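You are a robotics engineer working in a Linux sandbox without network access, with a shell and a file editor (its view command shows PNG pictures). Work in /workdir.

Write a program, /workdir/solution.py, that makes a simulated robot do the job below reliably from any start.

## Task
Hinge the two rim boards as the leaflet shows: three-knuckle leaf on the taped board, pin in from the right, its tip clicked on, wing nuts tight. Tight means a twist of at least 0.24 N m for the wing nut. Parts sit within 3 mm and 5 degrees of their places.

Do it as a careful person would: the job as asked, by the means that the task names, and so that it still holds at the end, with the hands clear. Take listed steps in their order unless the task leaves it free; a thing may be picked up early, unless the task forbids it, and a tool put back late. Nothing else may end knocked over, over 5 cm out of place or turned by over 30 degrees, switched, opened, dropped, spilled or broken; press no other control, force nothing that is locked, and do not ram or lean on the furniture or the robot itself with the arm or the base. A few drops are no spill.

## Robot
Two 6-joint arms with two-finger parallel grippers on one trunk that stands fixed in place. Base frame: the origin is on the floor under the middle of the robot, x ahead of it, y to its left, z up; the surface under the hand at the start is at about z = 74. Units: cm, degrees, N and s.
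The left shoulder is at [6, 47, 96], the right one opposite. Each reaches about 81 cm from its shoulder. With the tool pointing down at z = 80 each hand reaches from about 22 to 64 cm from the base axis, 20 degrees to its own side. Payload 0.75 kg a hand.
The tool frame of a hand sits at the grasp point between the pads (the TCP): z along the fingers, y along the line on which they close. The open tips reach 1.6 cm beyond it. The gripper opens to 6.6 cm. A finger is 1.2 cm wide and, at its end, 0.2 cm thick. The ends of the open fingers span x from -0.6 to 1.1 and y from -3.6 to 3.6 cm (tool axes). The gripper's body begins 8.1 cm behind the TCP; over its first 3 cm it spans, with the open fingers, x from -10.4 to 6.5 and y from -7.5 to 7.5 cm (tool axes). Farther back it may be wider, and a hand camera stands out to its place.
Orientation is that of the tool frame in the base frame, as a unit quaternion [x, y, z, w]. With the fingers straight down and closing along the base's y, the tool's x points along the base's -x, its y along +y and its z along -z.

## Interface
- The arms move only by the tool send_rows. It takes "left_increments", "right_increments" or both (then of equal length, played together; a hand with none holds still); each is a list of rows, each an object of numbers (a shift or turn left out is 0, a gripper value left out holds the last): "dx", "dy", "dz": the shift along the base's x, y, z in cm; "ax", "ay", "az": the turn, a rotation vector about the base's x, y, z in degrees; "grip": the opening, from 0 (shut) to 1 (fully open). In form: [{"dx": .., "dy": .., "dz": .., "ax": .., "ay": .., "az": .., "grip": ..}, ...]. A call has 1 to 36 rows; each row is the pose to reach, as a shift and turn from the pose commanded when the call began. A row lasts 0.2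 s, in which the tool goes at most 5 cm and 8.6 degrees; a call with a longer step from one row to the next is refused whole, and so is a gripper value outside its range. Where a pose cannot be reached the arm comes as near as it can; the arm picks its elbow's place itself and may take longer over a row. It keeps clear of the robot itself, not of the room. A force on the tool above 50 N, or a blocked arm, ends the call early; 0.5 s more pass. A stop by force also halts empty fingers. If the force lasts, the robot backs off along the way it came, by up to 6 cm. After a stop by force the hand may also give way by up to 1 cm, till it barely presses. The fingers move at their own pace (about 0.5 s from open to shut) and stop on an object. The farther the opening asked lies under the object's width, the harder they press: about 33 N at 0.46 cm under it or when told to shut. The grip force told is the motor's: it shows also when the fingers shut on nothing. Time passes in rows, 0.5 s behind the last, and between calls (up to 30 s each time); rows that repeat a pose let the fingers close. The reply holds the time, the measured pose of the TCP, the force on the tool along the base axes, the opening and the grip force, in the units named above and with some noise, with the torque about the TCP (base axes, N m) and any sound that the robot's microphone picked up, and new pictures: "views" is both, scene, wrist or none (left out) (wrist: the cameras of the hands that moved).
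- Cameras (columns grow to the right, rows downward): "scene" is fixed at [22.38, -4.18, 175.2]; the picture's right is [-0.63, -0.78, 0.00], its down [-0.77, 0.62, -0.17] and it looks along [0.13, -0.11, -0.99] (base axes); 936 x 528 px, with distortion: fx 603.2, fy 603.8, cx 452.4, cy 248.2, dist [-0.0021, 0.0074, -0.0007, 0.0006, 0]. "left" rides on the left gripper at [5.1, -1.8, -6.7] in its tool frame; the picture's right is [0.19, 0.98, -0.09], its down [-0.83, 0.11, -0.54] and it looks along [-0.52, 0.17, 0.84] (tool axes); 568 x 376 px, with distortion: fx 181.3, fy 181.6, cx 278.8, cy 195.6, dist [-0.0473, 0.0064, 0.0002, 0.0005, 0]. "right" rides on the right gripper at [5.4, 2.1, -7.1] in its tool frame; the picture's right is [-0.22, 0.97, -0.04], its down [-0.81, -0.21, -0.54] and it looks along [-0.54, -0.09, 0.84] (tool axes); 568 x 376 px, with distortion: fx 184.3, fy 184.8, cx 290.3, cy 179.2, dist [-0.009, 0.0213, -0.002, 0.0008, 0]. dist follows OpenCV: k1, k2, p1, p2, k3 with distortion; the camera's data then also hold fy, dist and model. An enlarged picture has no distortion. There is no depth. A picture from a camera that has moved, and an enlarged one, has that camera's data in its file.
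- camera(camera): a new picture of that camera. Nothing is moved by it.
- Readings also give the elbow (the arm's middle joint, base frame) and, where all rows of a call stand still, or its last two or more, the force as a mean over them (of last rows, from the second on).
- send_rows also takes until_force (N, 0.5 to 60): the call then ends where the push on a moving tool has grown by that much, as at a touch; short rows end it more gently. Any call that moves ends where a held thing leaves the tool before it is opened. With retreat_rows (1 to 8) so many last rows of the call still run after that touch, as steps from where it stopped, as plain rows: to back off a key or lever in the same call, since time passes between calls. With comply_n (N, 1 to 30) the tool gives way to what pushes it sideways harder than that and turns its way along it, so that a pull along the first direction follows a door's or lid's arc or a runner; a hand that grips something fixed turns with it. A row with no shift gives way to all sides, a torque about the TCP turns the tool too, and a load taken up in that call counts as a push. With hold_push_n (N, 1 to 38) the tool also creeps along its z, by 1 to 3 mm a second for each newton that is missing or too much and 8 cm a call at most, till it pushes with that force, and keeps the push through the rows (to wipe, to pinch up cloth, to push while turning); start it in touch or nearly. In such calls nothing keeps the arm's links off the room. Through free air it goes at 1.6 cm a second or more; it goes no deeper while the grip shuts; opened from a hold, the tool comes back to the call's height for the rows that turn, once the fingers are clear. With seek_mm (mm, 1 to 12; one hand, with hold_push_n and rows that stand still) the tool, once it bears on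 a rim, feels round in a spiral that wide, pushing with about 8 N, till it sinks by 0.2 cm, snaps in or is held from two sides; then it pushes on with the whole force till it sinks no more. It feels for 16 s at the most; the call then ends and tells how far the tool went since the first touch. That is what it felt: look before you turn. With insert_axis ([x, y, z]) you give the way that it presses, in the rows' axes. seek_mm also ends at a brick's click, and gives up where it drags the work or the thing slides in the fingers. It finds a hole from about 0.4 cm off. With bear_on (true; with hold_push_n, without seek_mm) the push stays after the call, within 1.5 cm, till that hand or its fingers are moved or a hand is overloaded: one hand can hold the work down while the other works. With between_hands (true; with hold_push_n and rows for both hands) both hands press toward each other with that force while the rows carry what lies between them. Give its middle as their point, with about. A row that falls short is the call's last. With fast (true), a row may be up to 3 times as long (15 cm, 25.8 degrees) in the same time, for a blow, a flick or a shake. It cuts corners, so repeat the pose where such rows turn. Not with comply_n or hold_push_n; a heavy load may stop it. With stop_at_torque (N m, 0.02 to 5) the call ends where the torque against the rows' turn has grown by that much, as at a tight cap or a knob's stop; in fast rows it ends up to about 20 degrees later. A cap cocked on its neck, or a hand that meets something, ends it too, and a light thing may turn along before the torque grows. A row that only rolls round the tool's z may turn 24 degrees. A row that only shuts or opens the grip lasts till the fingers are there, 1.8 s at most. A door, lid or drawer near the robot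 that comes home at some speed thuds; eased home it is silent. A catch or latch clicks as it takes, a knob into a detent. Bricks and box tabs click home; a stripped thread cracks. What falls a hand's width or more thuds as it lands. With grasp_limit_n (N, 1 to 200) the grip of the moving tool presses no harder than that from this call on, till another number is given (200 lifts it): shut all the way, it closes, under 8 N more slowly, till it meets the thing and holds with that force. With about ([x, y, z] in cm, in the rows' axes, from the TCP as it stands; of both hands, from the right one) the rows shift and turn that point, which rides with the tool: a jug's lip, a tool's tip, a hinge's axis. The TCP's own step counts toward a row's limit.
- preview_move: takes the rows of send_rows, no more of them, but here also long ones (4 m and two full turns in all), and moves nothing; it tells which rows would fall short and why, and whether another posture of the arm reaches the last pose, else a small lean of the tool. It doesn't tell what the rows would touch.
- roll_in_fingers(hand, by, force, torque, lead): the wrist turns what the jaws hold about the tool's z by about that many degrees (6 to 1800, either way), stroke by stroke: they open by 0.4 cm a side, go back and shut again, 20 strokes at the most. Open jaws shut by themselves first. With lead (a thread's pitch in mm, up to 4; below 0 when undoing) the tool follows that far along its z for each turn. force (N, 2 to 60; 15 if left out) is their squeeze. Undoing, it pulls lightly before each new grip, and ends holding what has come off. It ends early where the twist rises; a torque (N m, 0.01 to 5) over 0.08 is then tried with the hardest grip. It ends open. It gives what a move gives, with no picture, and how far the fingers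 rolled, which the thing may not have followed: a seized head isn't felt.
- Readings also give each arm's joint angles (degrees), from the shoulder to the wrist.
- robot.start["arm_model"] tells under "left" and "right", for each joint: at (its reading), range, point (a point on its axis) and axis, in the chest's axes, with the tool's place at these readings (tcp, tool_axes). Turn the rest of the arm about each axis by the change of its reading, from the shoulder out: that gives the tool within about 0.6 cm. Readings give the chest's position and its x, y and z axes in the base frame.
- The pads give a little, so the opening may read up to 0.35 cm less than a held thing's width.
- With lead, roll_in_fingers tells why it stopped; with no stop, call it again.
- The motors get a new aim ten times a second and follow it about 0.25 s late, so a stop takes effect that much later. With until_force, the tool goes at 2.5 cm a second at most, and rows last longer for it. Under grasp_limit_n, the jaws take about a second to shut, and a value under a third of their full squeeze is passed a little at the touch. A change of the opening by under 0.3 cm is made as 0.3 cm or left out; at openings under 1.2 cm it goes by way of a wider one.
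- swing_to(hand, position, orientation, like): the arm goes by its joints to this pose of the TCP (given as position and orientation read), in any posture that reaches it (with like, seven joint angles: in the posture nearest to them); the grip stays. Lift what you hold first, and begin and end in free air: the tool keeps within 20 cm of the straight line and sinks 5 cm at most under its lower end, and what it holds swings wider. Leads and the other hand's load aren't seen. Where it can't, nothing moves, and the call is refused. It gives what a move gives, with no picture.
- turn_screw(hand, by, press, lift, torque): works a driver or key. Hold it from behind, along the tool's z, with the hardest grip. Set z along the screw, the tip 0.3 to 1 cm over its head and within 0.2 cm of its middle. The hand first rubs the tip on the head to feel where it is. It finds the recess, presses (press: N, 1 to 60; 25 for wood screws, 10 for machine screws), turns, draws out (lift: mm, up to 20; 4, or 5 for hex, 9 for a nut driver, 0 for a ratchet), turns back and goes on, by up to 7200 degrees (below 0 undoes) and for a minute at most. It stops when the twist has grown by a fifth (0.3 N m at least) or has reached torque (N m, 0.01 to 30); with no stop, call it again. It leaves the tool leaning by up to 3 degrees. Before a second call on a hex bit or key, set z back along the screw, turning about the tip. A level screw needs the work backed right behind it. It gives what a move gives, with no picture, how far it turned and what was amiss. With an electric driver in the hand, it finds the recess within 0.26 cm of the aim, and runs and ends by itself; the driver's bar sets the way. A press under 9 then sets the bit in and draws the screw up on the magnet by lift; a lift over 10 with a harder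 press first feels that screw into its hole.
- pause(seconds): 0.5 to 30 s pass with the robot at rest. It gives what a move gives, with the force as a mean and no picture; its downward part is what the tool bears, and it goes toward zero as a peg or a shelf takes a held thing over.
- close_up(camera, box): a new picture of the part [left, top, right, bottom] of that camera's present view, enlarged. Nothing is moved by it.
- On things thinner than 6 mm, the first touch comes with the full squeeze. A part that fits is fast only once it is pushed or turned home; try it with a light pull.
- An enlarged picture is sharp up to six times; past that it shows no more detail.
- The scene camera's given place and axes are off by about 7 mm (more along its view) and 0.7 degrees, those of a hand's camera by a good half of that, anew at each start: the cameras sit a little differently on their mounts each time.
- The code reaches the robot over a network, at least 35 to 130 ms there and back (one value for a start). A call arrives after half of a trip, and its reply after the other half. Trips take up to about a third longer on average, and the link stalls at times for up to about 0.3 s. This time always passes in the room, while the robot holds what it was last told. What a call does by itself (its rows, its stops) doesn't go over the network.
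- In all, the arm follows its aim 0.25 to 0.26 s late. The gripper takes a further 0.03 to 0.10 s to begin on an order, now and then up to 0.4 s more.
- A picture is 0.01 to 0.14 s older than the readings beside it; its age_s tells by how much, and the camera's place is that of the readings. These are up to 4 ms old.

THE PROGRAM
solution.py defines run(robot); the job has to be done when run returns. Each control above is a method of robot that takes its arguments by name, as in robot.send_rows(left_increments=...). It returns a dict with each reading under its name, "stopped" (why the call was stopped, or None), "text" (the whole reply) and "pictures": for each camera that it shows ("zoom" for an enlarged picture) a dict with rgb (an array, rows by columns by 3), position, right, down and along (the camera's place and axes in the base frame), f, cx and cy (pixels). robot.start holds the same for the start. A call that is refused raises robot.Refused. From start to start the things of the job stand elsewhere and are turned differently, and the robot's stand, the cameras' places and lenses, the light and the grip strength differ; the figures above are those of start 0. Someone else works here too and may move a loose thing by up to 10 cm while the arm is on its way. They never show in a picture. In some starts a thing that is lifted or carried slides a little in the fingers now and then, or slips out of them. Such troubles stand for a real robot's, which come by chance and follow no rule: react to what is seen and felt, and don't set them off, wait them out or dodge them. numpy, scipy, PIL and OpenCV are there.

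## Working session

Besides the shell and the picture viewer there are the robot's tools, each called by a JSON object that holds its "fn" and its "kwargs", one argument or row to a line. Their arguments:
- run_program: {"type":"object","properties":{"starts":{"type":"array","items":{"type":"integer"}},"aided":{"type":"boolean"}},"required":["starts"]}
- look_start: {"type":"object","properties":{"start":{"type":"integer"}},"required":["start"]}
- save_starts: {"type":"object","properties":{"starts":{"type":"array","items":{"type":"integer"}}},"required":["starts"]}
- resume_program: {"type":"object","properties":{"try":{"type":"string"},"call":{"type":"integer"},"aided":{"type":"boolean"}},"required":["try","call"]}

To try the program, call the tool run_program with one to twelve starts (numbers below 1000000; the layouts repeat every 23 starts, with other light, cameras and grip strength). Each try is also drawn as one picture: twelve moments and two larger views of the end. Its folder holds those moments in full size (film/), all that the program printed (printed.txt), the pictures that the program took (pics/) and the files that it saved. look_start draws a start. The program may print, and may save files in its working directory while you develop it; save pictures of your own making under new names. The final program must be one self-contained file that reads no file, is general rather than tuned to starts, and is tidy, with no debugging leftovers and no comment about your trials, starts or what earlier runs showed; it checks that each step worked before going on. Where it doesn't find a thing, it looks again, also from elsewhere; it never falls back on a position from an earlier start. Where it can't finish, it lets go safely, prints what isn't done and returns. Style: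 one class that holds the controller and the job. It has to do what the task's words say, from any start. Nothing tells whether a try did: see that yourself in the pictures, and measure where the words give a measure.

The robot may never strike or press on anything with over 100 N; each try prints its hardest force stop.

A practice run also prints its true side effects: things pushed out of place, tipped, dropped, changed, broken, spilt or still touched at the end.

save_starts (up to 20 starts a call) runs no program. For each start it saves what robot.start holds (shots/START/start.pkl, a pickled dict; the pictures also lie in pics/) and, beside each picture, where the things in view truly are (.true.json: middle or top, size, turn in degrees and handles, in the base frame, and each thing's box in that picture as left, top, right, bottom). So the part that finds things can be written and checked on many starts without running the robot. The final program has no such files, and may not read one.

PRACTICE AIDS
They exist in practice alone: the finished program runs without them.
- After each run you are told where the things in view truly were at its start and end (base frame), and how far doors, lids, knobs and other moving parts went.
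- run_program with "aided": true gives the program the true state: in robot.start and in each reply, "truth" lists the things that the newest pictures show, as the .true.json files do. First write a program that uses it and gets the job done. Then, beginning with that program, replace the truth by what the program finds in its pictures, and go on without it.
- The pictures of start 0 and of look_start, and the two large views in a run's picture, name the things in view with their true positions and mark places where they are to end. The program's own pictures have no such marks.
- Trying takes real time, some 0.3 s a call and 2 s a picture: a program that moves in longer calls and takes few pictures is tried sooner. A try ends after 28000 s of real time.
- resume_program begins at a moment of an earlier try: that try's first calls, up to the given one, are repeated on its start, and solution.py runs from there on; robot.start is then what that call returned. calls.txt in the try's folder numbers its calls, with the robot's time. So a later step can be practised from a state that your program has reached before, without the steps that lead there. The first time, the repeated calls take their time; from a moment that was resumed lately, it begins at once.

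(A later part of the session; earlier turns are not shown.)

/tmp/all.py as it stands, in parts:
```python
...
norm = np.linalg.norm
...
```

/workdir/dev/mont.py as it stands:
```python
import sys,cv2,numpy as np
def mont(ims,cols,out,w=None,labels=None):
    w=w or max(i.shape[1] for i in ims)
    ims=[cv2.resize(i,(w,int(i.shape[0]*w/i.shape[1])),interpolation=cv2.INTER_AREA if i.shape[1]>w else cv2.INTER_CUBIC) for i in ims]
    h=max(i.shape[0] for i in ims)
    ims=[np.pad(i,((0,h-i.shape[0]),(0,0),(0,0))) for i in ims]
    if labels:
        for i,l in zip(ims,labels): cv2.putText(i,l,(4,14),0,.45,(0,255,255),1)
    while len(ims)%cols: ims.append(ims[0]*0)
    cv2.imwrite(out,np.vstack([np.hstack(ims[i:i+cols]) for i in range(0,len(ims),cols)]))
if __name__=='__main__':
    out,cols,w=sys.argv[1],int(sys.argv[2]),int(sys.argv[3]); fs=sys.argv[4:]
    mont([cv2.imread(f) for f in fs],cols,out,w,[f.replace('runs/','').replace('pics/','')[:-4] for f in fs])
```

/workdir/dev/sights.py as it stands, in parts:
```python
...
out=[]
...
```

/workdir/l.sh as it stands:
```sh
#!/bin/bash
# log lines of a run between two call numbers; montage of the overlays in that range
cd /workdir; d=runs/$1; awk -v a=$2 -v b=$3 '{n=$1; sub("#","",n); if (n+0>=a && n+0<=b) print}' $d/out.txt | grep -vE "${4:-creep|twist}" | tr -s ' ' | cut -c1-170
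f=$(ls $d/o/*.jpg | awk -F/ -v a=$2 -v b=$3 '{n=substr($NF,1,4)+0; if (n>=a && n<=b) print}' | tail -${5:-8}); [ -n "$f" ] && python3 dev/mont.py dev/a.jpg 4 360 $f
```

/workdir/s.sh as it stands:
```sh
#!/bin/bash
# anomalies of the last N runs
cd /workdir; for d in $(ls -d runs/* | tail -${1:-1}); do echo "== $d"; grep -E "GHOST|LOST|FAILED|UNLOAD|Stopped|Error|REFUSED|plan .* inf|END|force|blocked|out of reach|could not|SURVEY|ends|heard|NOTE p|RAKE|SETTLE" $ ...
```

{"fn": "run_program", "kwargs": {
  "starts": [253,254,255,256,257,259,260,261,262,268,274,281]
}}

```text
start 253: the program ran to its end; ended at 2357 s after 1318 calls; force stops 0; side effects: none; picture: runs/065_start253/film.png
truly, at the start (base frame, cm): three-knuckle stage hinge leaf middle [39.2, 6.2, 76.5], turned 98.0 degrees; two-knuckle stage hinge leaf middle [49.8, 1.9, 76.5], turned 103.0 degrees; ball-head pin middle [32.1, -16.1, 75.4], turned -29.0 degrees; pin tip middle [38.1, -4.3, 74.7], turned 93.0 degrees; wing nut middle [38.1, -30.6, 74.6], turned 141.0 degrees; wing nut middle [27.6, -30.3, 74.6], turned 11.0 degrees; wing nut middle [46.8, -37.0, 74.6], turned -66.0 degrees; wing nut middle [51.3, -44.2, 74.6], turned -33.0 degrees; leaf rest middle [45.0, 3.4, 74.9], turned -110.0 degrees; cross screwdriver middle [47.0, 15.8, 75.4], turned -44.0 degrees; pin rest middle [32.0, -16.3, 74.9], turned -119.0 degrees; cross-head screw middle [54.7, 22.8, 75.9], turned -79.0 degrees; wedge middle [44.0, 30.8, 74.8], turned -55.0 degrees; cross-head screw middle [58.0, 23.4, 75.9], turned -79.0 degrees; screw block middle [59.7, 23.7, 74.9], turned -79.0 degrees; cross-head screw middle [61.4, 24.1, 75.9], turned -79.0 degrees
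truly, at the end (base frame, cm): three-knuckle stage hinge leaf middle [49.3, -16.5, 78.4], turned -104.0 degrees; two-knuckle stage hinge leaf middle [45.1, -15.6, 78.4], turned -103.0 degrees; ball-head pin middle [47.2, -16.3, 78.5], turned 166.0 degrees; pin tip middle [48.6, -10.7, 78.5], turned 152.0 degrees; wing nut middle [43.3, -18.2, 78.8], turned -175.0 degrees; wing nut middle [44.6, -12.6, 78.8], turned 95.0 degrees; wing nut middle [51.1, -14.1, 78.8], turned -90.0 degrees; wing nut middle [49.9, -19.7, 78.8], turned -161.0 degrees; eye hook middle [45.6, 45.9, 76.1], turned -51.0 degrees; wedge middle [44.0, 30.8, 74.8], turned -55.0 degrees; pin rest middle [32.0, -16.3, 74.9], turned -119.0 degrees; hanger block middle [63.4, 51.5, 78.2], turned 167.0 degrees; cross-head screw middle [54.7, 22.8, 75.9], turned -79.0 degrees; cross screwdriver middle [47.0, 15.8, 75.4], turned -44.0 degrees; cross-head screw middle [58.0, 23.4, 75.9], turned -79.0 degrees

start 254: the program ran to its end; ended at 2203 s after 1252 calls; force stops 0; side effects: none; picture: runs/065_start254/film.png
truly, at the start (base frame, cm): three-knuckle stage hinge leaf middle [43.2, 21.3, 76.7], turned -55.0 degrees; two-knuckle stage hinge leaf middle [55.3, 18.2, 76.7], turned 89.0 degrees; ball-head pin middle [29.5, -1.2, 75.7], turned -4.0 degrees; pin tip middle [35.8, 11.2, 75.1], turned -10.0 degrees; wing nut middle [30.2, -11.8, 74.8], turned 17.0 degrees; wing nut middle [35.1, -18.7, 74.8], turned 77.0 degrees; wing nut middle [40.1, -9.8, 74.8], turned -75.0 degrees; wing nut middle [39.3, -22.1, 74.8], turned -94.0 degrees; pin rest middle [29.4, -1.5, 75.1], turned -94.0 degrees; leaf rest middle [49.5, 19.5, 75.1], turned -108.0 degrees; leaflet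 middle [66.5, -3.2, 86.8], turned -104.0 degrees; cross screwdriver middle [49.4, 30.0, 75.7], turned -14.0 degrees
truly, at the end (base frame, cm): three-knuckle stage hinge leaf middle [47.8, -2.0, 78.8], turned -105.0 degrees; two-knuckle stage hinge leaf middle [43.5, -0.9, 78.8], turned -105.0 degrees; ball-head pin middle [45.5, -1.7, 78.9], turned -14.0 degrees; pin tip middle [47.0, 4.0, 78.8], turned -15.0 degrees; wing nut middle [41.5, -3.5, 79.2], turned 24.0 degrees; wing nut middle [43.0, 2.2, 79.2], turned 55.0 degrees; wing nut middle [49.7, 0.5, 79.2], turned -3.0 degrees; wing nut middle [48.2, -5.2, 79.2], turned 20.0 degrees; wedge middle [47.3, 47.0, 75.0], turned -7.0 degrees; eye hook middle [46.9, 61.3, 76.3], turned -62.0 degrees; cross screwdriver middle [49.4, 30.0, 75.7], turned -14.0 degrees; screw block middle [58.0, 35.8, 75.1], turned -100.0 degrees; leaf rest middle [49.5, 19.5, 75.1], turned -108.0 degrees; hanger block middle [61.6, 67.2, 78.5], turned -165.0 degrees

start 255: the program ran to its end; ended at 2048 s after 1152 calls; force stops 0; side effects: none; picture: runs/065_start255/film.png
truly, at the start (base frame, cm): three-knuckle stage hinge leaf middle [36.2, 27.8, 77.1], turned -88.0 degrees; two-knuckle stage hinge leaf middle [48.0, 29.9, 77.1], turned 164.0 degrees; ball-head pin middle [29.4, -0.1, 76.1], turned -21.0 degrees; pin tip middle [26.1, 17.3, 75.3], turned -171.0 degrees; wing nut middle [37.9, -1.4, 75.1], turned -22.0 degrees; wing nut middle [35.2, -9.8, 75.1], turned 27.0 degrees; wing nut middle [55.5, 1.5, 75.1], turned -161.0 degrees; wing nut middle [50.6, -6.1, 75.1], turned 97.0 degrees; pin rest middle [29.3, -0.3, 75.5], turned -111.0 degrees; leaf rest middle [41.6, 29.2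, 75.4], turned -80.0 degrees; cross screwdriver middle [31.7, 43.7, 76.0], turned -19.0 degrees; cross-head screw middle [38.7, 50.2, 76.5], turned -63.0 degrees; cross-head screw middle [41.9, 51.9, 76.5], turned -63.0 degrees; screw block middle [43.6, 52.7, 75.5], turned -63.0 degrees; cross-head screw middle [45.2, 53.6, 76.5], turned -63.0 degrees; leaflet middle [72.1, 11.1, 87.9], turned -89.0 degrees
truly, at the end (base frame, cm): three-knuckle stage hinge leaf middle [45.9, 12.0, 79.3], turned -84.0 degrees; two-knuckle stage hinge leaf middle [41.2, 11.5, 79.3], turned -84.0 degrees; ball-head pin middle [43.6, 11.4, 79.4], turned -174.0 degrees; pin tip middle [42.9, 17.5, 79.4], turned 6.0 degrees; wing nut middle [46.9, 15.2, 79.7], turned 5.0 degrees; wing nut middle [39.7, 14.4, 79.7], turned 171.0 degrees; wing nut middle [47.5, 9.0, 79.7], turned 36.0 degrees; wing nut middle [40.3, 8.3, 79.7], turned -31.0 degrees; cross screwdriver middle [31.7, 43.7, 76.0], turned -19.0 degrees; cross-head screw middle [38.7, 50.2, 76.5], turned -63.0 degrees; cross-head screw middle [41.9, 51.9, 76.5], turned -63.0 degrees; screw block middle [43.6, 52.7, 75.5], turned -63.0 degrees; wedge middle [23.5, 64.8, 75.4], turned 26.0 degrees; cross-head screw middle [45.2, 53.6, 76.5], turned -63.0 degrees; cross-head screw middle [48.4, 55.2, 76.5], turned -63.0 degrees; leaf rest middle [41.6, 29.2, 75.4], turned -80.0 degrees

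start 256: the program ran to its end; ended at 2624 s after 1400 calls; force stops 0; side effects: none; picture: runs/065_start256/film.png
truly, at the start (base frame, cm): three-knuckle stage hinge leaf middle [36.3, 24.9, 76.8], turned -56.0 degrees; two-knuckle stage hinge leaf middle [46.2, 27.0, 76.8], turned 76.0 degrees; ball-head pin middle [40.4, -15.1, 75.8], turned 1.0 degrees; pin tip middle [35.9, 5.9, 75.1], turned 147.0 degrees; wing nut middle [50.2, -16.9, 75.0], turned -45.0 degrees; wing nut middle [32.1, -9.4, 75.2], turned -50.0 degrees; wing nut middle [59.3, -9.6, 75.0], turned 49.0 degrees; wing nut middle [64.7, -19.3, 75.0], turned 33.0 degrees; leaf rest middle [41.4, 25.7, 75.2], turned -84.0 degrees; pin rest middle [40.4, -15.4, 75.3], turned -89.0 degrees; cross screwdriver middle [39.8, 34.1, 75.8], turned 10.0 degrees; leaflet middle [72.6, 8.8, 88.3], turned -79.0 degrees; cross-head screw middle [35.5, 43.4, 76.2], turned -81.0 degrees; cross-head screw middle [38.8, 43.9, 76.2], turned -81.0 degrees; cross-head screw middle [42.1, 44.4, 76.2], turned -81.0 degrees; screw block middle [40.5, 44.2, 75.3], turned -81.0 degrees
truly, at the end (base frame, cm): three-knuckle stage hinge leaf middle [51.1, 4.2, 78.7], turned -81.0 degrees; two-knuckle stage hinge leaf middle [47.0, 3.4, 78.7], turned -81.0 degrees; ball-head pin middle [49.1, 3.5, 78.8], turned 9.0 degrees; pin tip middle [48.2, 9.1, 78.8], turned 10.0 degrees; wing nut middle [51.8, 7.0, 79.1], turned 132.0 degrees; wing nut middle [46.3, 0.4, 79.1], turned 25.0 degrees; wing nut middle [52.7, 1.6, 79.1], turned 133.0 degrees; wing nut middle [45.4, 5.9, 79.1], turned 9.0 degrees; cross-head screw middle [35.5, 43.4, 76.2], turned -81.0 degrees; wedge middle [30.2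, 54.5, 75.2], turned 25.0 degrees; cross-head screw middle [38.8, 43.9, 76.2], turned -81.0 degrees; cross-head screw middle [42.1, 44.4, 76.2], turned -81.0 degrees; screw block middle [40.5, 44.2, 75.3], turned -81.0 degrees; cross screwdriver middle [39.8, 34.1, 75.8], turned 10.0 degrees; eye hook middle [28.2, 67.2, 76.4], turned -77.0 degrees; pin rest middle [40.4, -15.4, 75.3], turned -89.0 degrees

start 257: the program ran to its end; ended at 2369 s after 1235 calls; force stops 1, the hardest at 50 N; side effects: none; picture: runs/065_start257/film.png
truly, at the start (base frame, cm): three-knuckle stage hinge leaf middle [37.6, 21.8, 75.6], turned -68.0 degrees; two-knuckle stage hinge leaf middle [46.6, 24.6, 75.6], turned 72.0 degrees; ball-head pin middle [37.7, -6.4, 74.6], turned -5.0 degrees; pin tip middle [33.7, 13.9, 73.9], turned 91.0 degrees; wing nut middle [44.0, -4.0, 73.8], turned 3.0 degrees; wing nut middle [36.5, -15.5, 73.8], turned 7.0 degrees; wing nut middle [51.5, -5.0, 74.1], turned 16.0 degrees; wing nut middle [63.3, -5.2, 73.8], turned -14.0 degrees; leaf rest middle [42.9, 23.6, 74.0], turned -76.0 degrees; pin rest middle [37.6, -6.7, 74.1], turned -95.0 degrees; cross screwdriver middle [43.7, 34.7, 74.8], turned 13.0 degrees; cross-head screw middle [41.7, 44.5, 75.3], turned -109.0 degrees; cross-head screw middle [45.3, 43.2, 75.3], turned -109.0 degrees; cross-head screw middle [38.1, 45.7, 75.3], turned -109.0 degrees; cross-head screw middle [49.0, 42.0, 75.3], turned -109.0 degrees; screw block middle [43.5, 43.8, 74.3], turned -109.0 degrees
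truly, at the end (base frame, cm): three-knuckle stage hinge leaf middle [54.1, 9.7, 77.6], turned -82.0 degrees; two-knuckle stage hinge leaf middle [50.0, 8.9, 77.6], turned -81.0 degrees; ball-head pin middle [52.1, 9.0, 77.7], turned 9.0 degrees; pin tip middle [51.3, 14.5, 77.7], turned -173.0 degrees; wing nut middle [55.8, 7.0, 78.0], turned 62.0 degrees; wing nut middle [54.9, 12.6, 78.0], turned 53.0 degrees; wing nut middle [48.3, 11.5, 78.0], turned -162.0 degrees; wing nut middle [49.2, 5.9, 78.0], turned 13.0 degrees; wedge middle [28.1, 53.3, 74.1], turned -34.0 degrees; cross-head screw middle [38.1, 45.7, 75.3], turned -109.0 degrees; cross-head screw middle [41.7, 44.5, 75.3], turned -109.0 degrees; screw block middle [43.5, 43.8, 74.3], turned -109.0 degrees; cross-head screw middle [45.3, 43.2, 75.3], turned -109.0 degrees; cross screwdriver middle [43.7, 34.7, 74.8], turned 13.0 degrees; cross-head screw middle [49.0, 42.0, 75.3], turned -109.0 degrees; eye hook middle [24.1, 75.3, 75.6], turned -77.0 degrees

start 259: the program ran to its end; ended at 2933 s after 1731 calls; force stops 2, the hardest at 78 N; side effects: none; picture: runs/065_start259/film.png
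truly, at the start (base frame, cm): three-knuckle stage hinge leaf middle [55.7, 19.6, 77.3], turned 22.0 degrees; two-knuckle stage hinge leaf middle [65.4, 9.7, 77.3], turned -78.0 degrees; ball-head pin middle [38.6, 1.9, 76.3], turned -10.0 degrees; pin tip middle [53.6, 7.2, 75.7], turned 129.0 degrees; wing nut middle [50.5, -14.8, 75.4], turned 139.0 degrees; wing nut middle [41.6, -22.1, 75.4], turned 169.0 degrees; wing nut middle [52.9, -19.9, 75.4], turned -121.0 degrees; wing nut middle [55.3, -24.3, 75.4], turned -74.0 degrees; pin rest middle [38.4, 2.1, 75.7], turned -148.0 degrees
truly, at the end (base frame, cm): three-knuckle stage hinge leaf middle [57.2, -7.1, 79.4], turned -125.0 degrees; two-knuckle stage hinge leaf middle [53.6, -4.5, 79.4], turned -125.0 degrees; ball-head pin middle [55.2, -6.1, 79.5], turned 145.0 degrees; pin tip middle [58.7, -1.2, 79.5], turned -33.0 degrees; wing nut middle [60.0, -5.5, 79.8], turned -111.0 degrees; wing nut middle [54.3, -1.4, 79.9], turned -64.0 degrees; wing nut middle [50.8, -6.3, 79.9], turned -30.0 degrees; wing nut middle [56.5, -10.3, 79.9], turned -77.0 degrees

start 260: the program ran to its end; ended at 2343 s after 1243 calls; force stops 0; side effects: none; picture: runs/065_start260/film.png
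truly, at the start (base frame, cm): three-knuckle stage hinge leaf middle [42.7, 21.1, 76.4], turned 87.0 degrees; two-knuckle stage hinge leaf middle [52.9, 22.5, 76.4], turned 102.0 degrees; ball-head pin middle [33.4, 2.8, 75.3], turned 48.0 degrees; pin tip middle [31.8, 20.8, 74.7], turned 94.0 degrees; wing nut middle [43.8, -6.5, 74.5], turned -24.0 degrees; wing nut middle [60.4, -8.3, 74.5], turned -113.0 degrees; wing nut middle [53.3, -3.7, 74.5], turned -39.0 degrees; wing nut middle [44.8, -12.7, 74.5], turned -171.0 degrees; pin rest middle [33.5, 2.5, 74.8], turned -42.0 degrees; cross screwdriver middle [41.4, 31.2, 75.3], turned 11.0 degrees; leaf rest middle [48.0, 21.9, 74.7], turned -78.0 degrees; cross-head screw middle [35.3, 37.0, 75.8], turned -44.0 degrees; cross-head screw middle [37.8, 39.6, 75.8], turned -44.0 degrees; screw block middle [39.0, 40.8, 74.8], turned -44.0 degrees; cross-head screw middle [40.3, 42.1, 75.8], turned -44.0 degrees; cross-head screw middle [42.7, 44.7, 75.8], turned -44.0 degrees
truly, at the end (base frame, cm): three-knuckle stage hinge leaf middle [52.3, 6.0, 78.4], turned -81.0 degrees; two-knuckle stage hinge leaf middle [48.0, 5.2, 78.4], turned -80.0 degrees; ball-head pin middle [50.2, 5.3, 78.5], turned -171.0 degrees; pin tip middle [49.3, 11.0, 78.5], turned 8.0 degrees; wing nut middle [53.0, 9.0, 78.8], turned -4.0 degrees; wing nut middle [47.3, 2.0, 78.8], turned -150.0 degrees; wing nut middle [46.3, 7.8, 78.8], turned -176.0 degrees; wing nut middle [54.1, 3.2, 78.8], turned -128.0 degrees; wedge middle [31.0, 52.7, 74.7], turned 1.0 degrees; cross-head screw middle [37.8, 39.6, 75.8], turned -44.0 degrees; cross-head screw middle [35.3, 37.0, 75.8], turned -44.0 degrees; cross-head screw middle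 [40.3, 42.1, 75.8], turned -44.0 degrees; screw block middle [39.0, 40.8, 74.8], turned -44.0 degrees; cross-head screw middle [42.7, 44.7, 75.8], turned -44.0 degrees; cross screwdriver middle [41.4, 31.2, 75.3], turned 11.0 degrees; eye hook middle [20.8, 67.1, 76.0], turned -44.0 degrees

start 261: the program ran to its end; ended at 2184 s after 1159 calls; force stops 0; side effects: none; picture: runs/065_start261/film.png
truly, at the start (base frame, cm): three-knuckle stage hinge leaf middle [35.0, 25.6, 77.1], turned -102.0 degrees; two-knuckle stage hinge leaf middle [46.4, 25.2, 77.1], turned 76.0 degrees; ball-head pin middle [32.2, 0.8, 76.1], turned -14.0 degrees; pin tip middle [28.1, -8.3, 75.4], turned 118.0 degrees; wing nut middle [47.3, -10.9, 75.3], turned -45.0 degrees; wing nut middle [33.3, -8.9, 75.3], turned -75.0 degrees; wing nut middle [41.9, -5.3, 75.5], turned -168.0 degrees; wing nut middle [40.6, -10.9, 75.3], turned -20.0 degrees; pin rest middle [32.1, 0.6, 75.6], turned -104.0 degrees; leaf rest middle [40.3, 25.1, 75.5], turned -96.0 degrees; cross screwdriver middle [44.3, 34.1, 76.1], turned 0.0 degrees; cross-head screw middle [36.0, 42.6, 76.6], turned -98.0 degrees; cross-head screw middle [39.4, 42.2, 76.6], turned -98.0 degrees; cross-head screw middle [42.8, 41.7, 76.6], turned -98.0 degrees; screw block middle [41.1, 41.9, 75.6], turned -98.0 degrees; cross-head screw middle [46.1, 41.3, 76.6], turned -98.0 degrees
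truly, at the end (base frame, cm): three-knuckle stage hinge leaf middle [49.2, 4.7, 79.1], turned -83.0 degrees; two-knuckle stage hinge leaf middle [45.0, 4.0, 79.1], turned -82.0 degrees; ball-head pin middle [47.2, 4.0, 79.2], turned -172.0 degrees; pin tip middle [46.4, 9.8, 79.2], turned -172.0 degrees; wing nut middle [50.1, 7.6, 79.5], turned -142.0 degrees; wing nut middle [43.4, 6.7, 79.5], turned -169.0 degrees; wing nut middle [44.2, 1.1, 79.5], turned -93.0 degrees; wing nut middle [50.8, 2.0, 79.5], turned 160.0 degrees; cross-head screw middle [36.0, 42.6, 76.6], turned -98.0 degrees; wedge middle [32.1, 50.9, 75.5], turned 19.0 degrees; cross-head screw middle [39.4, 42.2, 76.6], turned -98.0 degrees; cross-head screw middle [42.8, 41.7, 76.6], turned -98.0 degrees; screw block middle [41.1, 41.9, 75.6], turned -98.0 degrees; cross-head screw middle [46.1, 41.3, 76.6], turned -98.0 degrees; cross screwdriver middle [44.3, 34.1, 76.1], turned 0.0 degrees; eye hook middle [22.7, 70.4, 76.8], turned -112.0 degrees

start 262: the program ran to its end; ended at 2663 s after 1536 calls; force stops 1, the hardest at 50 N; side effects: none; picture: runs/065_start262/film.png
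truly, at the start (base frame, cm): three-knuckle stage hinge leaf middle [41.6, 27.0, 76.5], turned -70.0 degrees; two-knuckle stage hinge leaf middle [55.0, 27.4, 76.5], turned -149.0 degrees; ball-head pin middle [36.8, 1.5, 75.5], turned -161.0 degrees; pin tip middle [34.2, 17.6, 74.8], turned 178.0 degrees; wing nut middle [44.7, -3.6, 74.6], turned 170.0 degrees; wing nut middle [47.6, -9.0, 74.6], turned 120.0 degrees; wing nut middle [59.6, -10.0, 74.6], turned 112.0 degrees; wing nut middle [66.0, -13.7, 74.6], turned 104.0 degrees; leaf rest middle [48.0, 27.4, 74.8], turned -93.0 degrees; pin rest middle [37.0, 1.3, 75.0], turned -71.0 degrees; cross screwdriver middle [46.9, 37.4, 75.6], turned 6.0 degrees; cross-head screw middle [48.2, 46.2, 76.1], turned -80.0 degrees; cross-head screw middle [52.0, 46.8, 76.1], turned -80.0 degrees; wedge middle [35.4, 51.4, 74.9], turned 12.0 degrees; screw block middle [53.9, 47.2, 75.1], turned -80.0 degrees; cross-head screw middle [55.8, 47.5, 76.1], turned -80.0 degrees
truly, at the end (base frame, cm): three-knuckle stage hinge leaf middle [56.3, 7.3, 78.7], turned -89.0 degrees; two-knuckle stage hinge leaf middle [51.7, 7.0, 78.7], turned -88.0 degrees; ball-head pin middle [54.0, 6.9, 78.8], turned -178.0 degrees; pin tip middle [53.8, 13.0, 78.8], turned 180.0 degrees; wing nut middle [50.3, 10.0, 79.2], turned -146.0 degrees; wing nut middle [57.7, 4.2, 79.2], turned 31.0 degrees; wing nut middle [57.4, 10.3, 79.2], turned -12.0 degrees; wing nut middle [50.5, 3.9, 79.2], turned 140.0 degrees; wedge middle [35.4, 51.4, 74.9], turned 12.0 degrees; cross-head screw middle [48.2, 46.2, 76.1], turned -80.0 degrees; cross screwdriver middle [46.9, 37.4, 75.6], turned 6.0 degrees; eye hook middle [33.6, 67.8, 76.4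], turned -54.0 degrees; cross-head screw middle [52.0, 46.8, 76.1], turned -80.0 degrees; screw block middle [53.9, 47.2, 75.1], turned -80.0 degrees; cross-head screw middle [55.8, 47.5, 76.1], turned -80.0 degrees; leaf rest middle [48.0, 27.4, 74.8], turned -93.0 degrees

start 268: the program ran to its end; ended at 2398 s after 1338 calls; force stops 1, the hardest at 50 N; side effects: none; picture: runs/065_start268/film.png
truly, at the start (base frame, cm): three-knuckle stage hinge leaf middle [37.7, 30.5, 76.5], turned -173.0 degrees; two-knuckle stage hinge leaf middle [50.6, 31.5, 76.5], turned 79.0 degrees; ball-head pin middle [32.1, 9.8, 75.6], turned -17.0 degrees; pin tip middle [28.9, 20.8, 74.8], turned -105.0 degrees; wing nut middle [39.4, -3.5, 74.7], turned 165.0 degrees; wing nut middle [34.0, -2.5, 74.7], turned 171.0 degrees; wing nut middle [44.9, -1.5, 74.7], turned -127.0 degrees; wing nut middle [47.6, -8.7, 74.7], turned -17.0 degrees; cross screwdriver middle [42.6, 40.7, 75.5], turned 1.0 degrees; cross-head screw middle [43.9, 50.0, 75.9], turned -89.0 degrees; cross-head screw middle [47.2, 50.1, 75.9], turned -89.0 degrees; cross-head screw middle [40.5, 50.0, 75.9], turned -89.0 degrees; cross-head screw middle [50.5, 50.2, 75.9], turned -89.0 degrees; leaf rest middle [44.8, 30.8, 74.9], turned -92.0 degrees; screw block middle [45.5, 50.1, 75.0], turned -89.0 degrees; pin rest middle [32.0, 9.5, 75.0], turned -107.0 degrees
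truly, at the end (base frame, cm): three-knuckle stage hinge leaf middle [52.3, 13.5, 78.7], turned -85.0 degrees; two-knuckle stage hinge leaf middle [47.9, 13.1, 78.7], turned -85.0 degrees; ball-head pin middle [50.2, 13.0, 78.7], turned 5.0 degrees; pin tip middle [49.6, 18.9, 78.7], turned 8.0 degrees; wing nut middle [47.0, 10.0, 79.1], turned 152.0 degrees; wing nut middle [53.9, 10.6, 79.1], turned 144.0 degrees; wing nut middle [46.4, 15.9, 79.1], turned 158.0 degrees; wing nut middle [53.4, 16.5, 79.1], turned 152.0 degrees; cross-head screw middle [40.5, 50.0, 75.9], turned -89.0 degrees; cross screwdriver middle [42.6, 40.7, 75.5], turned 1.0 degrees; cross-head screw middle [43.9, 50.0, 75.9], turned -89.0 degrees; wedge middle [34.1, 61.3, 74.8], turned -6.0 degrees; screw block middle [45.5, 50.1, 75.0], turned -89.0 degrees; cross-head screw middle [47.2, 50.1, 75.9], turned -89.0 degrees; eye hook middle [28.3, 69.3, 76.1], turned -95.0 degrees; cross-head screw middle [50.5, 50.2, 75.9], turned -89.0 degrees

start 274: the program ran to its end; ended at 2572 s after 1388 calls; force stops 0; side effects: none; picture: runs/065_start274/film.png
truly, at the start (base frame, cm): three-knuckle stage hinge leaf middle [47.9, 21.2, 75.5], turned 89.0 degrees; two-knuckle stage hinge leaf middle [58.0, 17.4, 75.5], turned 77.0 degrees; ball-head pin middle [29.1, -11.3, 74.5], turned 5.0 degrees; pin tip middle [37.1, 0.6, 73.8], turned -83.0 degrees; wing nut middle [39.1, -13.6, 73.7], turned 115.0 degrees; wing nut middle [52.5, -17.5, 73.7], turned -117.0 degrees; wing nut middle [48.5, -10.7, 73.7], turned -129.0 degrees; wing nut middle [43.6, -16.9, 73.7], turned 179.0 degrees; pin rest middle [29.1, -11.6, 74.0], turned -85.0 degrees; leaf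 rest middle [54.1, 18.8, 74.0], turned -109.0 degrees; cross screwdriver middle [48.6, 31.6, 74.6], turned -8.0 degrees
truly, at the end (base frame, cm): three-knuckle stage hinge leaf middle [50.8, 1.2, 77.3], turned -102.0 degrees; two-knuckle stage hinge leaf middle [46.8, 2.1, 77.3], turned -103.0 degrees; ball-head pin middle [48.8, 1.3, 77.4], turned -13.0 degrees; pin tip middle [50.0, 6.7, 77.4], turned 168.0 degrees; wing nut middle [45.2, -0.4, 77.7], turned -56.0 degrees; wing nut middle [46.3, 4.9, 77.7], turned -22.0 degrees; wing nut middle [51.4, -1.7, 77.7], turned -44.0 degrees; wing nut middle [52.6, 3.6, 77.7], turned -9.0 degrees; wedge middle [44.7, 54.9, 73.9], turned 32.0 degrees; cross-head screw middle [48.9, 39.7, 75.0], turned -111.0 degrees; cross screwdriver middle [48.6, 31.6, 74.6], turned -8.0 degrees; cross-head screw middle [52.1, 38.5, 75.0], turned -111.0 degrees; screw block middle [53.8, 37.8, 74.1], turned -111.0 degrees; eye hook middle [45.7, 69.1, 75.3], turned -113.0 degrees; cross-head screw middle [55.4, 37.2, 75.0], turned -111.0 degrees; cross-head screw middle [58.7, 36.0, 75.0], turned -111.0 degrees

start 281: the program ran to its end; ended at 2140 s after 1164 calls; force stops 0; side effects: none; picture: runs/065_start281/film.png
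truly, at the start (base frame, cm): three-knuckle stage hinge leaf middle [37.5, 22.4, 75.8], turned -153.0 degrees; two-knuckle stage hinge leaf middle [49.2, 22.7, 75.8], turned 95.0 degrees; ball-head pin middle [28.3, -3.5, 74.7], turned -170.0 degrees; pin tip middle [29.6, 12.0, 73.9], turned 0.0 degrees; wing nut middle [35.7, -15.5, 73.8], turned -77.0 degrees; wing nut middle [25.6, -13.2, 73.8], turned 174.0 degrees; wing nut middle [45.4, -3.2, 73.8], turned 45.0 degrees; wing nut middle [53.8, -17.8, 73.8], turned -165.0 degrees; leaf rest middle [42.6, 22.4, 74.1], turned -85.0 degrees; pin rest middle [28.4, -3.7, 74.1], turned -80.0 degrees; cross screwdriver middle [37.6, 31.8, 74.6], turned 19.0 degrees; cross-head screw middle [42.3, 40.8, 75.1], turned -65.0 degrees; screw block middle [47.0, 43.0, 74.1], turned -65.0 degrees
truly, at the end (base frame, cm): three-knuckle stage hinge leaf middle [46.7, 5.2, 77.7], turned -90.0 degrees; two-knuckle stage hinge leaf middle [42.4, 5.1, 77.7], turned -89.0 degrees; ball-head pin middle [44.6, 4.9, 77.8], turned -180.0 degrees; pin tip middle [44.5, 10.6, 77.8], turned 172.0 degrees; wing nut middle [41.2, 2.1, 78.1], turned -162.0 degrees; wing nut middle [47.9, 8.0, 78.1], turned -117.0 degrees; wing nut middle [41.1, 7.9, 78.1], turned -162.0 degrees; wing nut middle [48.0, 2.3, 78.1], turned 174.0 degrees; wedge middle [25.7, 52.0, 74.0], turned 33.0 degrees; eye hook middle [23.8, 64.8, 75.3], turned -90.0 degrees; cross screwdriver middle [37.6, 31.8, 74.6], turned 19.0 degrees; screw block middle [47.0, 43.0, 74.1], turned -65.0 degrees; leaf rest middle [42.6, 22.4, 74.1], turned -85.0 degrees; hanger block middle [42.9, 81.3, 77.4], turned -163.0 degrees; leaflet middle [67.5, 58.5, 87.1], turned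 -89.0 degrees
```

```bash
cd /workdir; ./s.sh 12 420 | sed -E "s/\[.(left|right) OOR[^|]*/OOR/g" | grep -v '^$'
```

```text
== runs/065_start253
#99 SURVEY| #453 ['(left hand): the arm was blocked (hand on something outside)']| #612 ['heard: snap']| #1114 OOR| #1293 OOR|#1316 SETTLE 0.004|#1318 END 9 t 2357.3 real 2701|
== runs/065_start254
#98 SURVEY|#241 OFFER FAILED leaf2| #448 ['heard: snap']|#463 inf nut|#463 RAKE 1.101|#708 GHOST nut [ 30.15 -11.77 74.98]|#736 SURVEY|#1065 inf nut|#1065 RAKE 1.176|#1250 SETTLE 0.096|#1252 END 9 t 2203.4 real 2508|
== runs/065_start255
#102 SURVEY| #385 ['heard: snap']|#587 inf nut|#587 RAKE 5.478|#607 inf nut|#607 RAKE 2.357|#1149 SETTLE 0.004|#1152 END 9 t 2048.2 real 2322|
== runs/065_start256
#98 SURVEY|#262 OFFER FAILED pin| #573 ['heard: snap']|#777 inf nut|#777 RAKE 2.346|#791 inf nut|#791 RAKE 1.87|#805 inf nut|#805 RAKE 1.528|#1038 inf nut|#1038 RAKE 2.328|#1059 inf nut|#1059 RAKE 2.045|#1398 SETTLE -0.004|#1400 END 9 t 2623.9 real 2981|
== runs/065_start257
#101 SURVEY| #308 ['(right hand) 50 N| #428 ['heard: snap']| #625 OOR|#797 inf nut|#797 RAKE 7.231|#812 inf nut|#812 RAKE 5.475|#831 GHOST nut [ 60.29 -14.83 73.71]|#861 SURVEY|#1014 inf nut|#1014 RAKE 5.744|#1035 inf nut|#1035 RAKE 4.286|#1054 inf nut|#1054 RAKE 4.197|#1232 SETTLE -0.037|#1235 END 9 t 2369.0 real 2616|
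== runs/065_start259
#99 SURVEY|#287 NOTE pick blocked| #704 ['(right hand) 78 N|#720 ends 0.564| #824 ['heard: snap']| #832 ['(right hand) 50 N|#908 OFFER FAILED nut|#1512 GHOST nut [ 52.2 -20.1 75.43]|#1543 SURVEY|#1729 SETTLE -0.0|#1731 END 9 t 2933.4 real 3161|
== runs/065_start260
#99 SURVEY|#178 OFFER FAILED leaf2| #423 ['heard: snap']|#994 inf nut|#994 RAKE 3.384|#1012 inf nut|#1012 RAKE 3.042|#1029 inf nut|#1029 RAKE 2.794|#1045 inf nut|#1045 RAKE 1.932|#1241 SETTLE 0.06|#1243 END 9 t 2342.7 real 2560|
== runs/065_start261
#97 SURVEY| #400 ['heard: snap']|#1157 SETTLE -0.09|#1159 END 9 t 2183.7 real 2523|
== runs/065_start262
#99 SURVEY|#277 OFFER FAILED pin|#323 OFFER FAILED pin|#369 OFFER FAILED pin|#427 OFFER FAILED pin|#427 UNLOAD pin 1.4| #579 ['(right hand) 50 N| #701 ['heard: snap']|#1534 SETTLE -0.009|#1536 END 9 t 2662.9 real 2879|
== runs/065_start268
#96 SURVEY|#236 OFFER FAILED leaf2| #511 ['heard: snap']| #525 ['(right hand) 50 N|#1336 SETTLE 0.005|#1338 END 9 t 2397.9 real 2688|
== runs/065_start274
#99 SURVEY|#138 OFFER FAILED leaf3|#275 OFFER FAILED leaf2|#321 LOST AT PICK 0.0 1.385|#331 GHOST pin [51.9 31.25 74.96]|#359 SURVEY|#427 OFFER FAILED pin|#470 OFFER FAILED pin|#536 inf tip|#536 RAKE 1.411| #651 ['heard: snap']|#743 OFFER FAILED nut|#1386 SETTLE -0.081|#1388 END 9 t 2571.8 real 2837|
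== runs/065_start281
#97 SURVEY| #443 ['heard: snap']|#461 inf nut|#461 RAKE 0.84|#807 inf nut|#807 RAKE 1.668|#983 GHOST nut [ 36.3 -15.23 73.81]|#1010 SURVEY|#1162 SETTLE 0.089|#1164 END 9 t 2140.2 real 2422|
```

```bash
cd /workdir && for r in 259 257 262 268; do echo "== $r"; grep -B4 -A1 "passed its limit" runs/065_start$r/out.txt | tr -s ' ' | sed -E 's/the force on the tool passed its limit at//; s/\(the readings.*//' | cut -c1-130; done
```

```text
== 259
#700 squeeze [14. 14.] [-0.05 -0.16 0.01] [-0.09 0.1 0.01] [-10. 20. 2.] [ -5. -32. 10.]
#701 squeeze [16. 16.] [-0.08 -0.2 0.01] [-0.09 0.1 0.01] [-13. 22. 2.] [ -9. -43. 9.]
#702 squeeze [18. 18.] [-0.04 -0.2 0.07] [-0.08 0.1 -0.01] [ 4. 21. -0.] [ -5. -29. 11.]
#703 squeeze [18. 20.] [-0.07 -0.26 0.06] [-0.03 0.11 -0.12] [-14. 21. 2.] [ -5. -36. 16.]
 #704 ['stopped in row 2 (right hand):  78 N 
#709 creep 0.605 [ 0. -0. -0.01] 0.0 1.631
--
#828 creep 0.6 [ 0. -0. 0.] 0.0 0.863
#829 creep 0.584 [ 0.01 -0.01 -0. ] 0.119 0.66
#830 creep 0.57 [ 0.02 -0.02 0.01] 0.241 0.59
#831 creep 0.568 [ 0.02 -0.02 0.02] 0.386 0.574
 #832 ['stopped in row 1 (right hand):  50 N 
#836 CHECKPOINT s4 t 1282.6 real 1859
== 257
#304 creep 0.201 [-0.27 -0.04 0.39] 0.28 0.614
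#305 creep 0.216 [-0.32 -0.05 0.52] 0.501 0.457
#306 creep 0.217 [-0.35 -0.05 0.6 ] 0.737 0.256
#307 creep 0.229 [-0.36 -0.05 0.66] 0.974 0.039
 #308 ['stopped in row 1 (right hand):  50 N 
#308 pin short 0.24
== 262
#575 creep 0.323 [-0.21 -0.01 0.34] 0.17 0.626
#576 creep 0.332 [-0.23 -0.01 0.46] 0.513 0.423
#577 creep 0.304 [-0.29 -0.01 0.8 ] 0.824 0.391
#578 creep 0.282 [-0.32 -0.01 1.18] 1.104 0.62
 #579 ['stopped in row 1 (right hand):  50 N 
#579 pin short 0.224
== 268
#521 creep 0.177 [0.15 0.01 0.09] 0.138 0.271
#522 creep 0.177 [0.15 0.01 0.09] 0.168 0.143
#523 creep 0.178 [0.15 0.01 0.09] 0.198 -0.013
#524 creep 0.17 [0.15 0.01 0.09] 0.215 -0.056
 #525 ['stopped in row 1 (right hand):  50 N 
#529 CHECKPOINT s4 t 822.0 real 1340
```

```bash
cd /workdir && awk '$1>=694 && $1<=706 && $2==-1' runs/065_start259/lags.txt | python3 -c "
import sys,numpy as np
np.set_printoptions(precision=2,suppress=True,linewidth=200)
for l in sys.stdin:
    a=np.array(l.split(),float); print(int(a[0]),a[8:14].round(1),a[8:14]-a[2:8],a[14:17].round(),a[17:20].round(1))"; grep -E "^#(7[6-9].|8[0-2].) (squeeze|bear)|^#(6..) bear" runs/065_start259/out.txt | tr -s ' ' | cut -c1-110 | awk 'NR<5 || NR%2==0'; echo; grep -hoE "limit at [0-9]+ N" runs/05[48]*/out.txt runs/06*/out.txt | sort | uniq -c | tr -s ' \n' ' '
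```

```text
694 [33.4 43.8 75.3 19.  43.5 58. ] [-0.83  1.05  1.41 -1.04  2.17 -0.33] [-31. -27.   5.] [ 0.1 -0.1  0.1]
695 [33.4 43.8 75.3 19.  43.5 58. ] [-0.91  1.01  1.26 -1.13  2.34 -0.35] [-27. -24.   7.] [0.  0.1 0.1]
696 [33.4 43.8 75.2 19.  43.5 58. ] [-0.94  1.11  1.35 -1.2   2.56 -0.45] [-24. -24.   9.] [-0.2  0.4  0.3]
697 [33.4 43.9 75.2 19.  43.3 58. ] [-0.91  1.19  1.51 -1.25  2.58 -0.48] [-23. -24.   9.] [-0.4  0.6  0.4]
698 [33.5 43.8 75.3 18.9 43.3 57.8] [-0.88  1.21  1.74 -1.37  2.72 -0.72] [-28. -25.   9.] [-0.2  0.2  0.3]
699 [33.5 43.8 75.3 18.9 43.3 57.8] [-0.86  1.25  1.84 -1.41  2.92 -0.75] [-36. -31.   9.] [ 0.  -0.1  0.2]
700 [33.5 43.8 75.3 18.9 43.3 57.8] [-0.82  1.18  1.21 -1.46  3.15 -0.77] [-22. -23.  10.] [-0.3  0.6  0.5]
701 [33.5 43.9 75.2 19.  43.4 57.7] [-0.82  1.3   1.28 -1.41  3.51 -0.88] [-32. -30.   9.] [-0.   0.2  0.3]
702 [33.5 43.9 75.2 18.8 43.4 57.9] [-0.73  1.3   0.97 -1.7   3.7  -0.69] [-21. -21.  11.] [-0.2  0.6  0.4]
703 [33.5 43.8 75.6 19.1 42.6 57.6] [-0.76  1.34  1.59 -1.44  3.14 -1.  ] [-25. -27.  16.] [-0.2  0.4  0.5]
#637 bear right 0.541 [0.3 0.36 1.17] [0. 0.91 0.41]
#768 bear right 0.541 [0.3 0.36 1.17] [0. 0.91 0.41]
#818 squeeze [0. 0.] [0. 0. 0.] [0. 0. 0.] [-11. 5. 2.] [ -9. -35. 4.]
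#819 squeeze [2. 2.] [ 0.03 -0. 0.01] [-0.01 -0.02 0.01] [2. 6. 1.] [ -8. -31. 3.]
#821 squeeze [6. 6.] [-0.04 -0.02 -0.18] [-0.03 -0.01 0.01] [ 2. 13. -0.] [ -9. -40. 4.]
#823 squeeze [10. 10.] [ 0.18 -0.14 0.03] [-0.04 -0. -0. ] [ 9. 15. -0.] [-10. -43. 6.]

 20 limit at 50 N 1 limit at 52 N 3 limit at 53 N 1 limit at 54 N 2 limit at 59 N 1 limit at 60 N 1 limit at 61 N 1 limit at 63 N 1 limit at 64 N 2 limit at 68 N 1 limit at 69 N 1 limit at 70 N 1 limit at 78 N 
```

```bash
cd /workdir && for f in $(grep -lE "limit at (5[5-9]|[6-9][0-9]) N" runs/05[48]*/out.txt runs/06*/out.txt); do echo $f; grep -B1 -E "limit at (5[5-9]|[6-9][0-9]) N" $f | tr -s ' ' | sed -E 's/the force on the tool passed its limit at//; s/\(the readings.*//' | cut -c1-120; n=$(grep -E "limit at (5[5-9]|[6-9][0-9]) N" $f | head -1 | sed -E 's/ *#([0-9]+).*/\1/'); awk -v n=$n '$1==n-1 {printf "   side %d q %.0f %.0f %.0f %.0f %.0f\n",$2,$9,$10,$11,$12,$13}' $(dirname $f)/lags.txt; done
```

```text
runs/054_start157/out.txt
#757 stroke 0 True -97 222 [ 0.12 0.12 -0.03] 0.702 0
 #758 ['stopped in row 2 (right hand):  70 N 
   side -1 q 43 57 52 -3 42
runs/054_start160/out.txt
#489 sight tip 0.927 [-0.06 0.12 -0.03 -0.24 -0.09 0.03] h 0.023 [-0. -0. -1.] 1.0
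 #491 ['stopped in row 5 (left hand):  61 N 
--
#498 sight tip 0.923 [-0.07 0.12 -0.02 -0.18 0.13 -0.01] h 0.029 [-0. -0. -1.] 1.0
 #500 ['stopped in row 7 (left hand):  59 N 
--
#507 sight tip 0.933 [-0.02 0.02 0.12 -0.07 0.38 0.03] h 0.184 [-0.01 0. -1. ] 1.0
 #509 ['stopped in row 4 (left hand):  69 N 
--
#524 sight tip 0.946 [-0.05 0.05 0.07 0.31 1.84 0.01] h 0.139 [-0. -0. -1.] 1.0
 #526 ['stopped in row 5 (left hand):  63 N 
--
#532 sight tip 0.945 [-0.02 0.03 0.11 -0.04 0.45 0.01] h 0.168 [-0.01 0. -1. ] 1.0
 #534 ['stopped in row 5 (left hand):  68 N 
--
#541 sight tip 0.934 [-0.06 0.12 -0.02 -0.09 -0.04 -0.02] h 0.031 [ 0. -0. -1.] 1.0
 #543 ['stopped in row 5 (left hand):  64 N 
--
#550 sight tip 0.896 [-0.07 0.14 -0.03 0.01 0.24 0.05] h 0.022 [-0.01 -0.01 -1. ] 1.0
 #552 ['stopped in row 7 (left hand):  60 N 
   side 1 q -53 33 118 -133 25
runs/058_start183/out.txt
#936 creep sink 0.437 [ 0.19 -0.28] 1.286 [ 3.28 -1.19 0.64]
 #937 ['stopped in row 1 (right hand):  68 N 
   side -1 q 55 42 85 0 54
runs/062_start251/out.txt
#401 creep sink 3.095 [-0.29 0.26] 0.825 [-0.03 -2.91 -0.18]
 #402 ['stopped in row 1 (left hand):  59 N 
   side 1 q -61 47 72 16 51
runs/065_start259/out.txt
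#703 squeeze [18. 20.] [-0.07 -0.26 0.06] [-0.03 0.11 -0.12] [-14. 21. 2.] [ -5. -36. 16.]
 #704 ['stopped in row 2 (right hand):  78 N 
   side 1 q -38 60 51 -18 28
   side -1 q 33 44 76 19 43
```

```bash
cd /workdir && python3 - <<'E'
import glob,re,numpy as np
o=[]
for d in sorted(glob.glob('runs/06[0235]*')):
    cur=[]
    for l in open(d+'/out.txt'):
        if ' squeeze ' in l:
            v=[np.array(x.split(),float) for x in re.findall(r'\[([^\]]*)\]',l)]; cur.append(v[2][[0,2]])
        elif cur and 'heard' not in l:
            c=np.array(cur); o.append(f"{d[-3:]}:{len(c)}/{np.linalg.norm(np.diff(c,axis=0),axis=1).max(initial=0):.2f}/{np.linalg.norm(c,axis=1).max():.2f}"); cur=[]
print(' '.join(o))
E
./l.sh 065_start262 210 580 "creep|twist|sight|locate board" 1 | cut -c1-120 | head -32; ls runs/065_start262/o | awk '{n=substr($1,1,4)+0; if (n>=230 && n<=295 || n>=480&&n<=560) print "runs/065_start262/o/"$1}' | grep -E "_pin" | tail -18 | xargs python3 dev/mont.py dev/a.jpg 6 300; for n in 277 323 369 427; do grep -B2 "^#$n OFFER" runs/065_start262/out.txt | head -1 | tr -s ' '; done
```

```text
203:3/0.02/0.04 205:6/0.04/0.04 206:2/0.02/0.02 220:6/0.11/0.11 222:5/0.10/0.06 223:11/0.09/0.09 230:1/0.00/0.00 231:4/0.07/0.07 232:5/0.01/0.02 233:1/0.00/0.00 234:7/0.11/0.08 235:5/0.05/0.07 236:5/0.04/0.06 237:5/0.36/0.28 238:1/0.00/0.00 239:8/0.05/0.11 245:7/0.01/0.02 251:6/0.12/0.11 240:4/0.25/0.21 241:8/0.08/0.08 242:6/0.15/0.15 243:6/0.17/0.18 244:5/0.06/0.05 246:5/0.21/0.21 247:5/0.17/0.16 248:6/0.31/0.30 249:3/0.15/0.16 250:1/0.00/0.00 252:8/0.09/0.10 258:4/0.11/0.08 253:12/0.09/0.18 253:9/0.15/0.09 254:7/0.10/0.12 255:6/0.10/0.09 256:5/0.38/0.25 257:6/0.18/0.14 259:11/0.12/0.12 259:7/0.01/0.04 260:8/0.12/0.13 261:6/0.07/0.08 262:7/0.12/0.10 268:7/0.06/0.10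 274:7/0.16/0.10 281:6/0.09/0.05
#211 locate leaf3 [ 0.18 -0.1 0.01 0.54 -0.11 0.67] 0.85
#217 pin check 0.754 [ 0.27 -0.19 0.02 0.48 -0.21 0.23] [ 0.03 0.06 -0.03 -0.55 -0.09 -0.24] -0.8
#223 pin check 0.742 [ 0.27 -0.19 0.02 0.48 -0.21 0.23] [ 0.05 0.16 -0.04 -0.02 -0.03 0.27] -0.5
#277 OFFER FAILED pin
#279 load pin 1.4 0.877 [ 0. 0.03 -0.02 -0.21 -0.92 -0.28]
#281 locate leaf3 [ 0.2 -0.02 0.12 0.35 -0.11 -1.16] 0.823
#287 pin check 0.864 [ 0.16 -0.09 0.17 0.41 -0.27 0.24] [-0.06 -0.18 0.04 -0.38 0. -0.3 ] -0.4
#292 pin check 0.801 [ 0.16 -0.09 0.17 0.41 -0.27 0.24] [-0. -0.03 0. -0.17 -0.01 -0.28] -0.6
#323 OFFER FAILED pin
#325 load pin 1.4 0.888 [ 0. 0.01 -0. 0.14 0.35 0.18]
#327 locate leaf3 [ 0.11 -0.05 0.05 0.61 -0.1 -0.61] 0.902
#333 pin check 0.749 [ 0.04 -0.12 -0.1 0.62 0.27 -0.11] [-0.01 0.01 0.01 1.32 0.07 1.41] 0.5
#338 pin check 0.72 [ 0.04 -0.12 -0.1 0.62 0.27 -0.11] [-0. -0.05 0. -0.47 -0.03 -0.32] 0.2
#369 OFFER FAILED pin
#371 load pin 1.4 0.809 [-0.01 -0. 0.01 0.53 0.55 0.7 ]
#373 locate leaf3 [ 0.16 -0.06 0.08 0.62 -0.13 -0.69] 0.903
#379 pin check 0.729 [ 0.08 -0.1 -0.03 0.62 0.25 -0.07] [ 0. 0.03 -0. 0.88 0.02 0.97] 0.2
#384 pin check 0.688 [ 0.08 -0.1 -0.03 0.62 0.25 -0.07] [ 0.01 0.04 -0.01 0.29 0.01 0.48] 0.6
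#427 OFFER FAILED pin
#427 UNLOAD pin 1.4
#435 at drop [ 0.16 0.11 0.12 0.32 -0.59 0.07]
#440 plan pin 3.538 right 1.556 37.608 None
#455 at grip [-0.05 0. 0.03 -0.17 -0.18 0.26]
#458 load pin 1.4 0.959 [-0.03 -0. 0.02 0.93 0.61 1.01]
#460 load pin 1.4 0.906 [-0. -0.01 0.03 0.34 0.62 0.34]
#462 locate leaf3 [ 0.13 -0.01 0.1 0.36 -0.09 -0.93] 0.83
#468 pin check 0.808 [ 0.1 -0.1 0.17 0.33 -0.46 0.29] [-0.04 -0.01 0.02 1.29 0.11 1.79] -0.8
#473 pin check 0.761 [ 0.1 -0.1 0.17 0.33 -0.46 0.29] [-0. -0.08 -0. -0.25 -0.12 -0.28] -1.0
 #579 ['stopped in row 1 (right hand): the force on the tool passed its limit at 50 N (the readings are from after the s
#579 pin short 0.224
#275 creep 0.08 [ 0.03 0. -0.5 ] 0.0 1.15
#321 creep 1.54 [0.04 0. 0.31] 0.73 0.779
#367 creep 1.698 [-0. -0. 0.49] 0.768 2.696
#425 creep 0.997 [-0.04 -0. 0.51] 0.712 1.814
```

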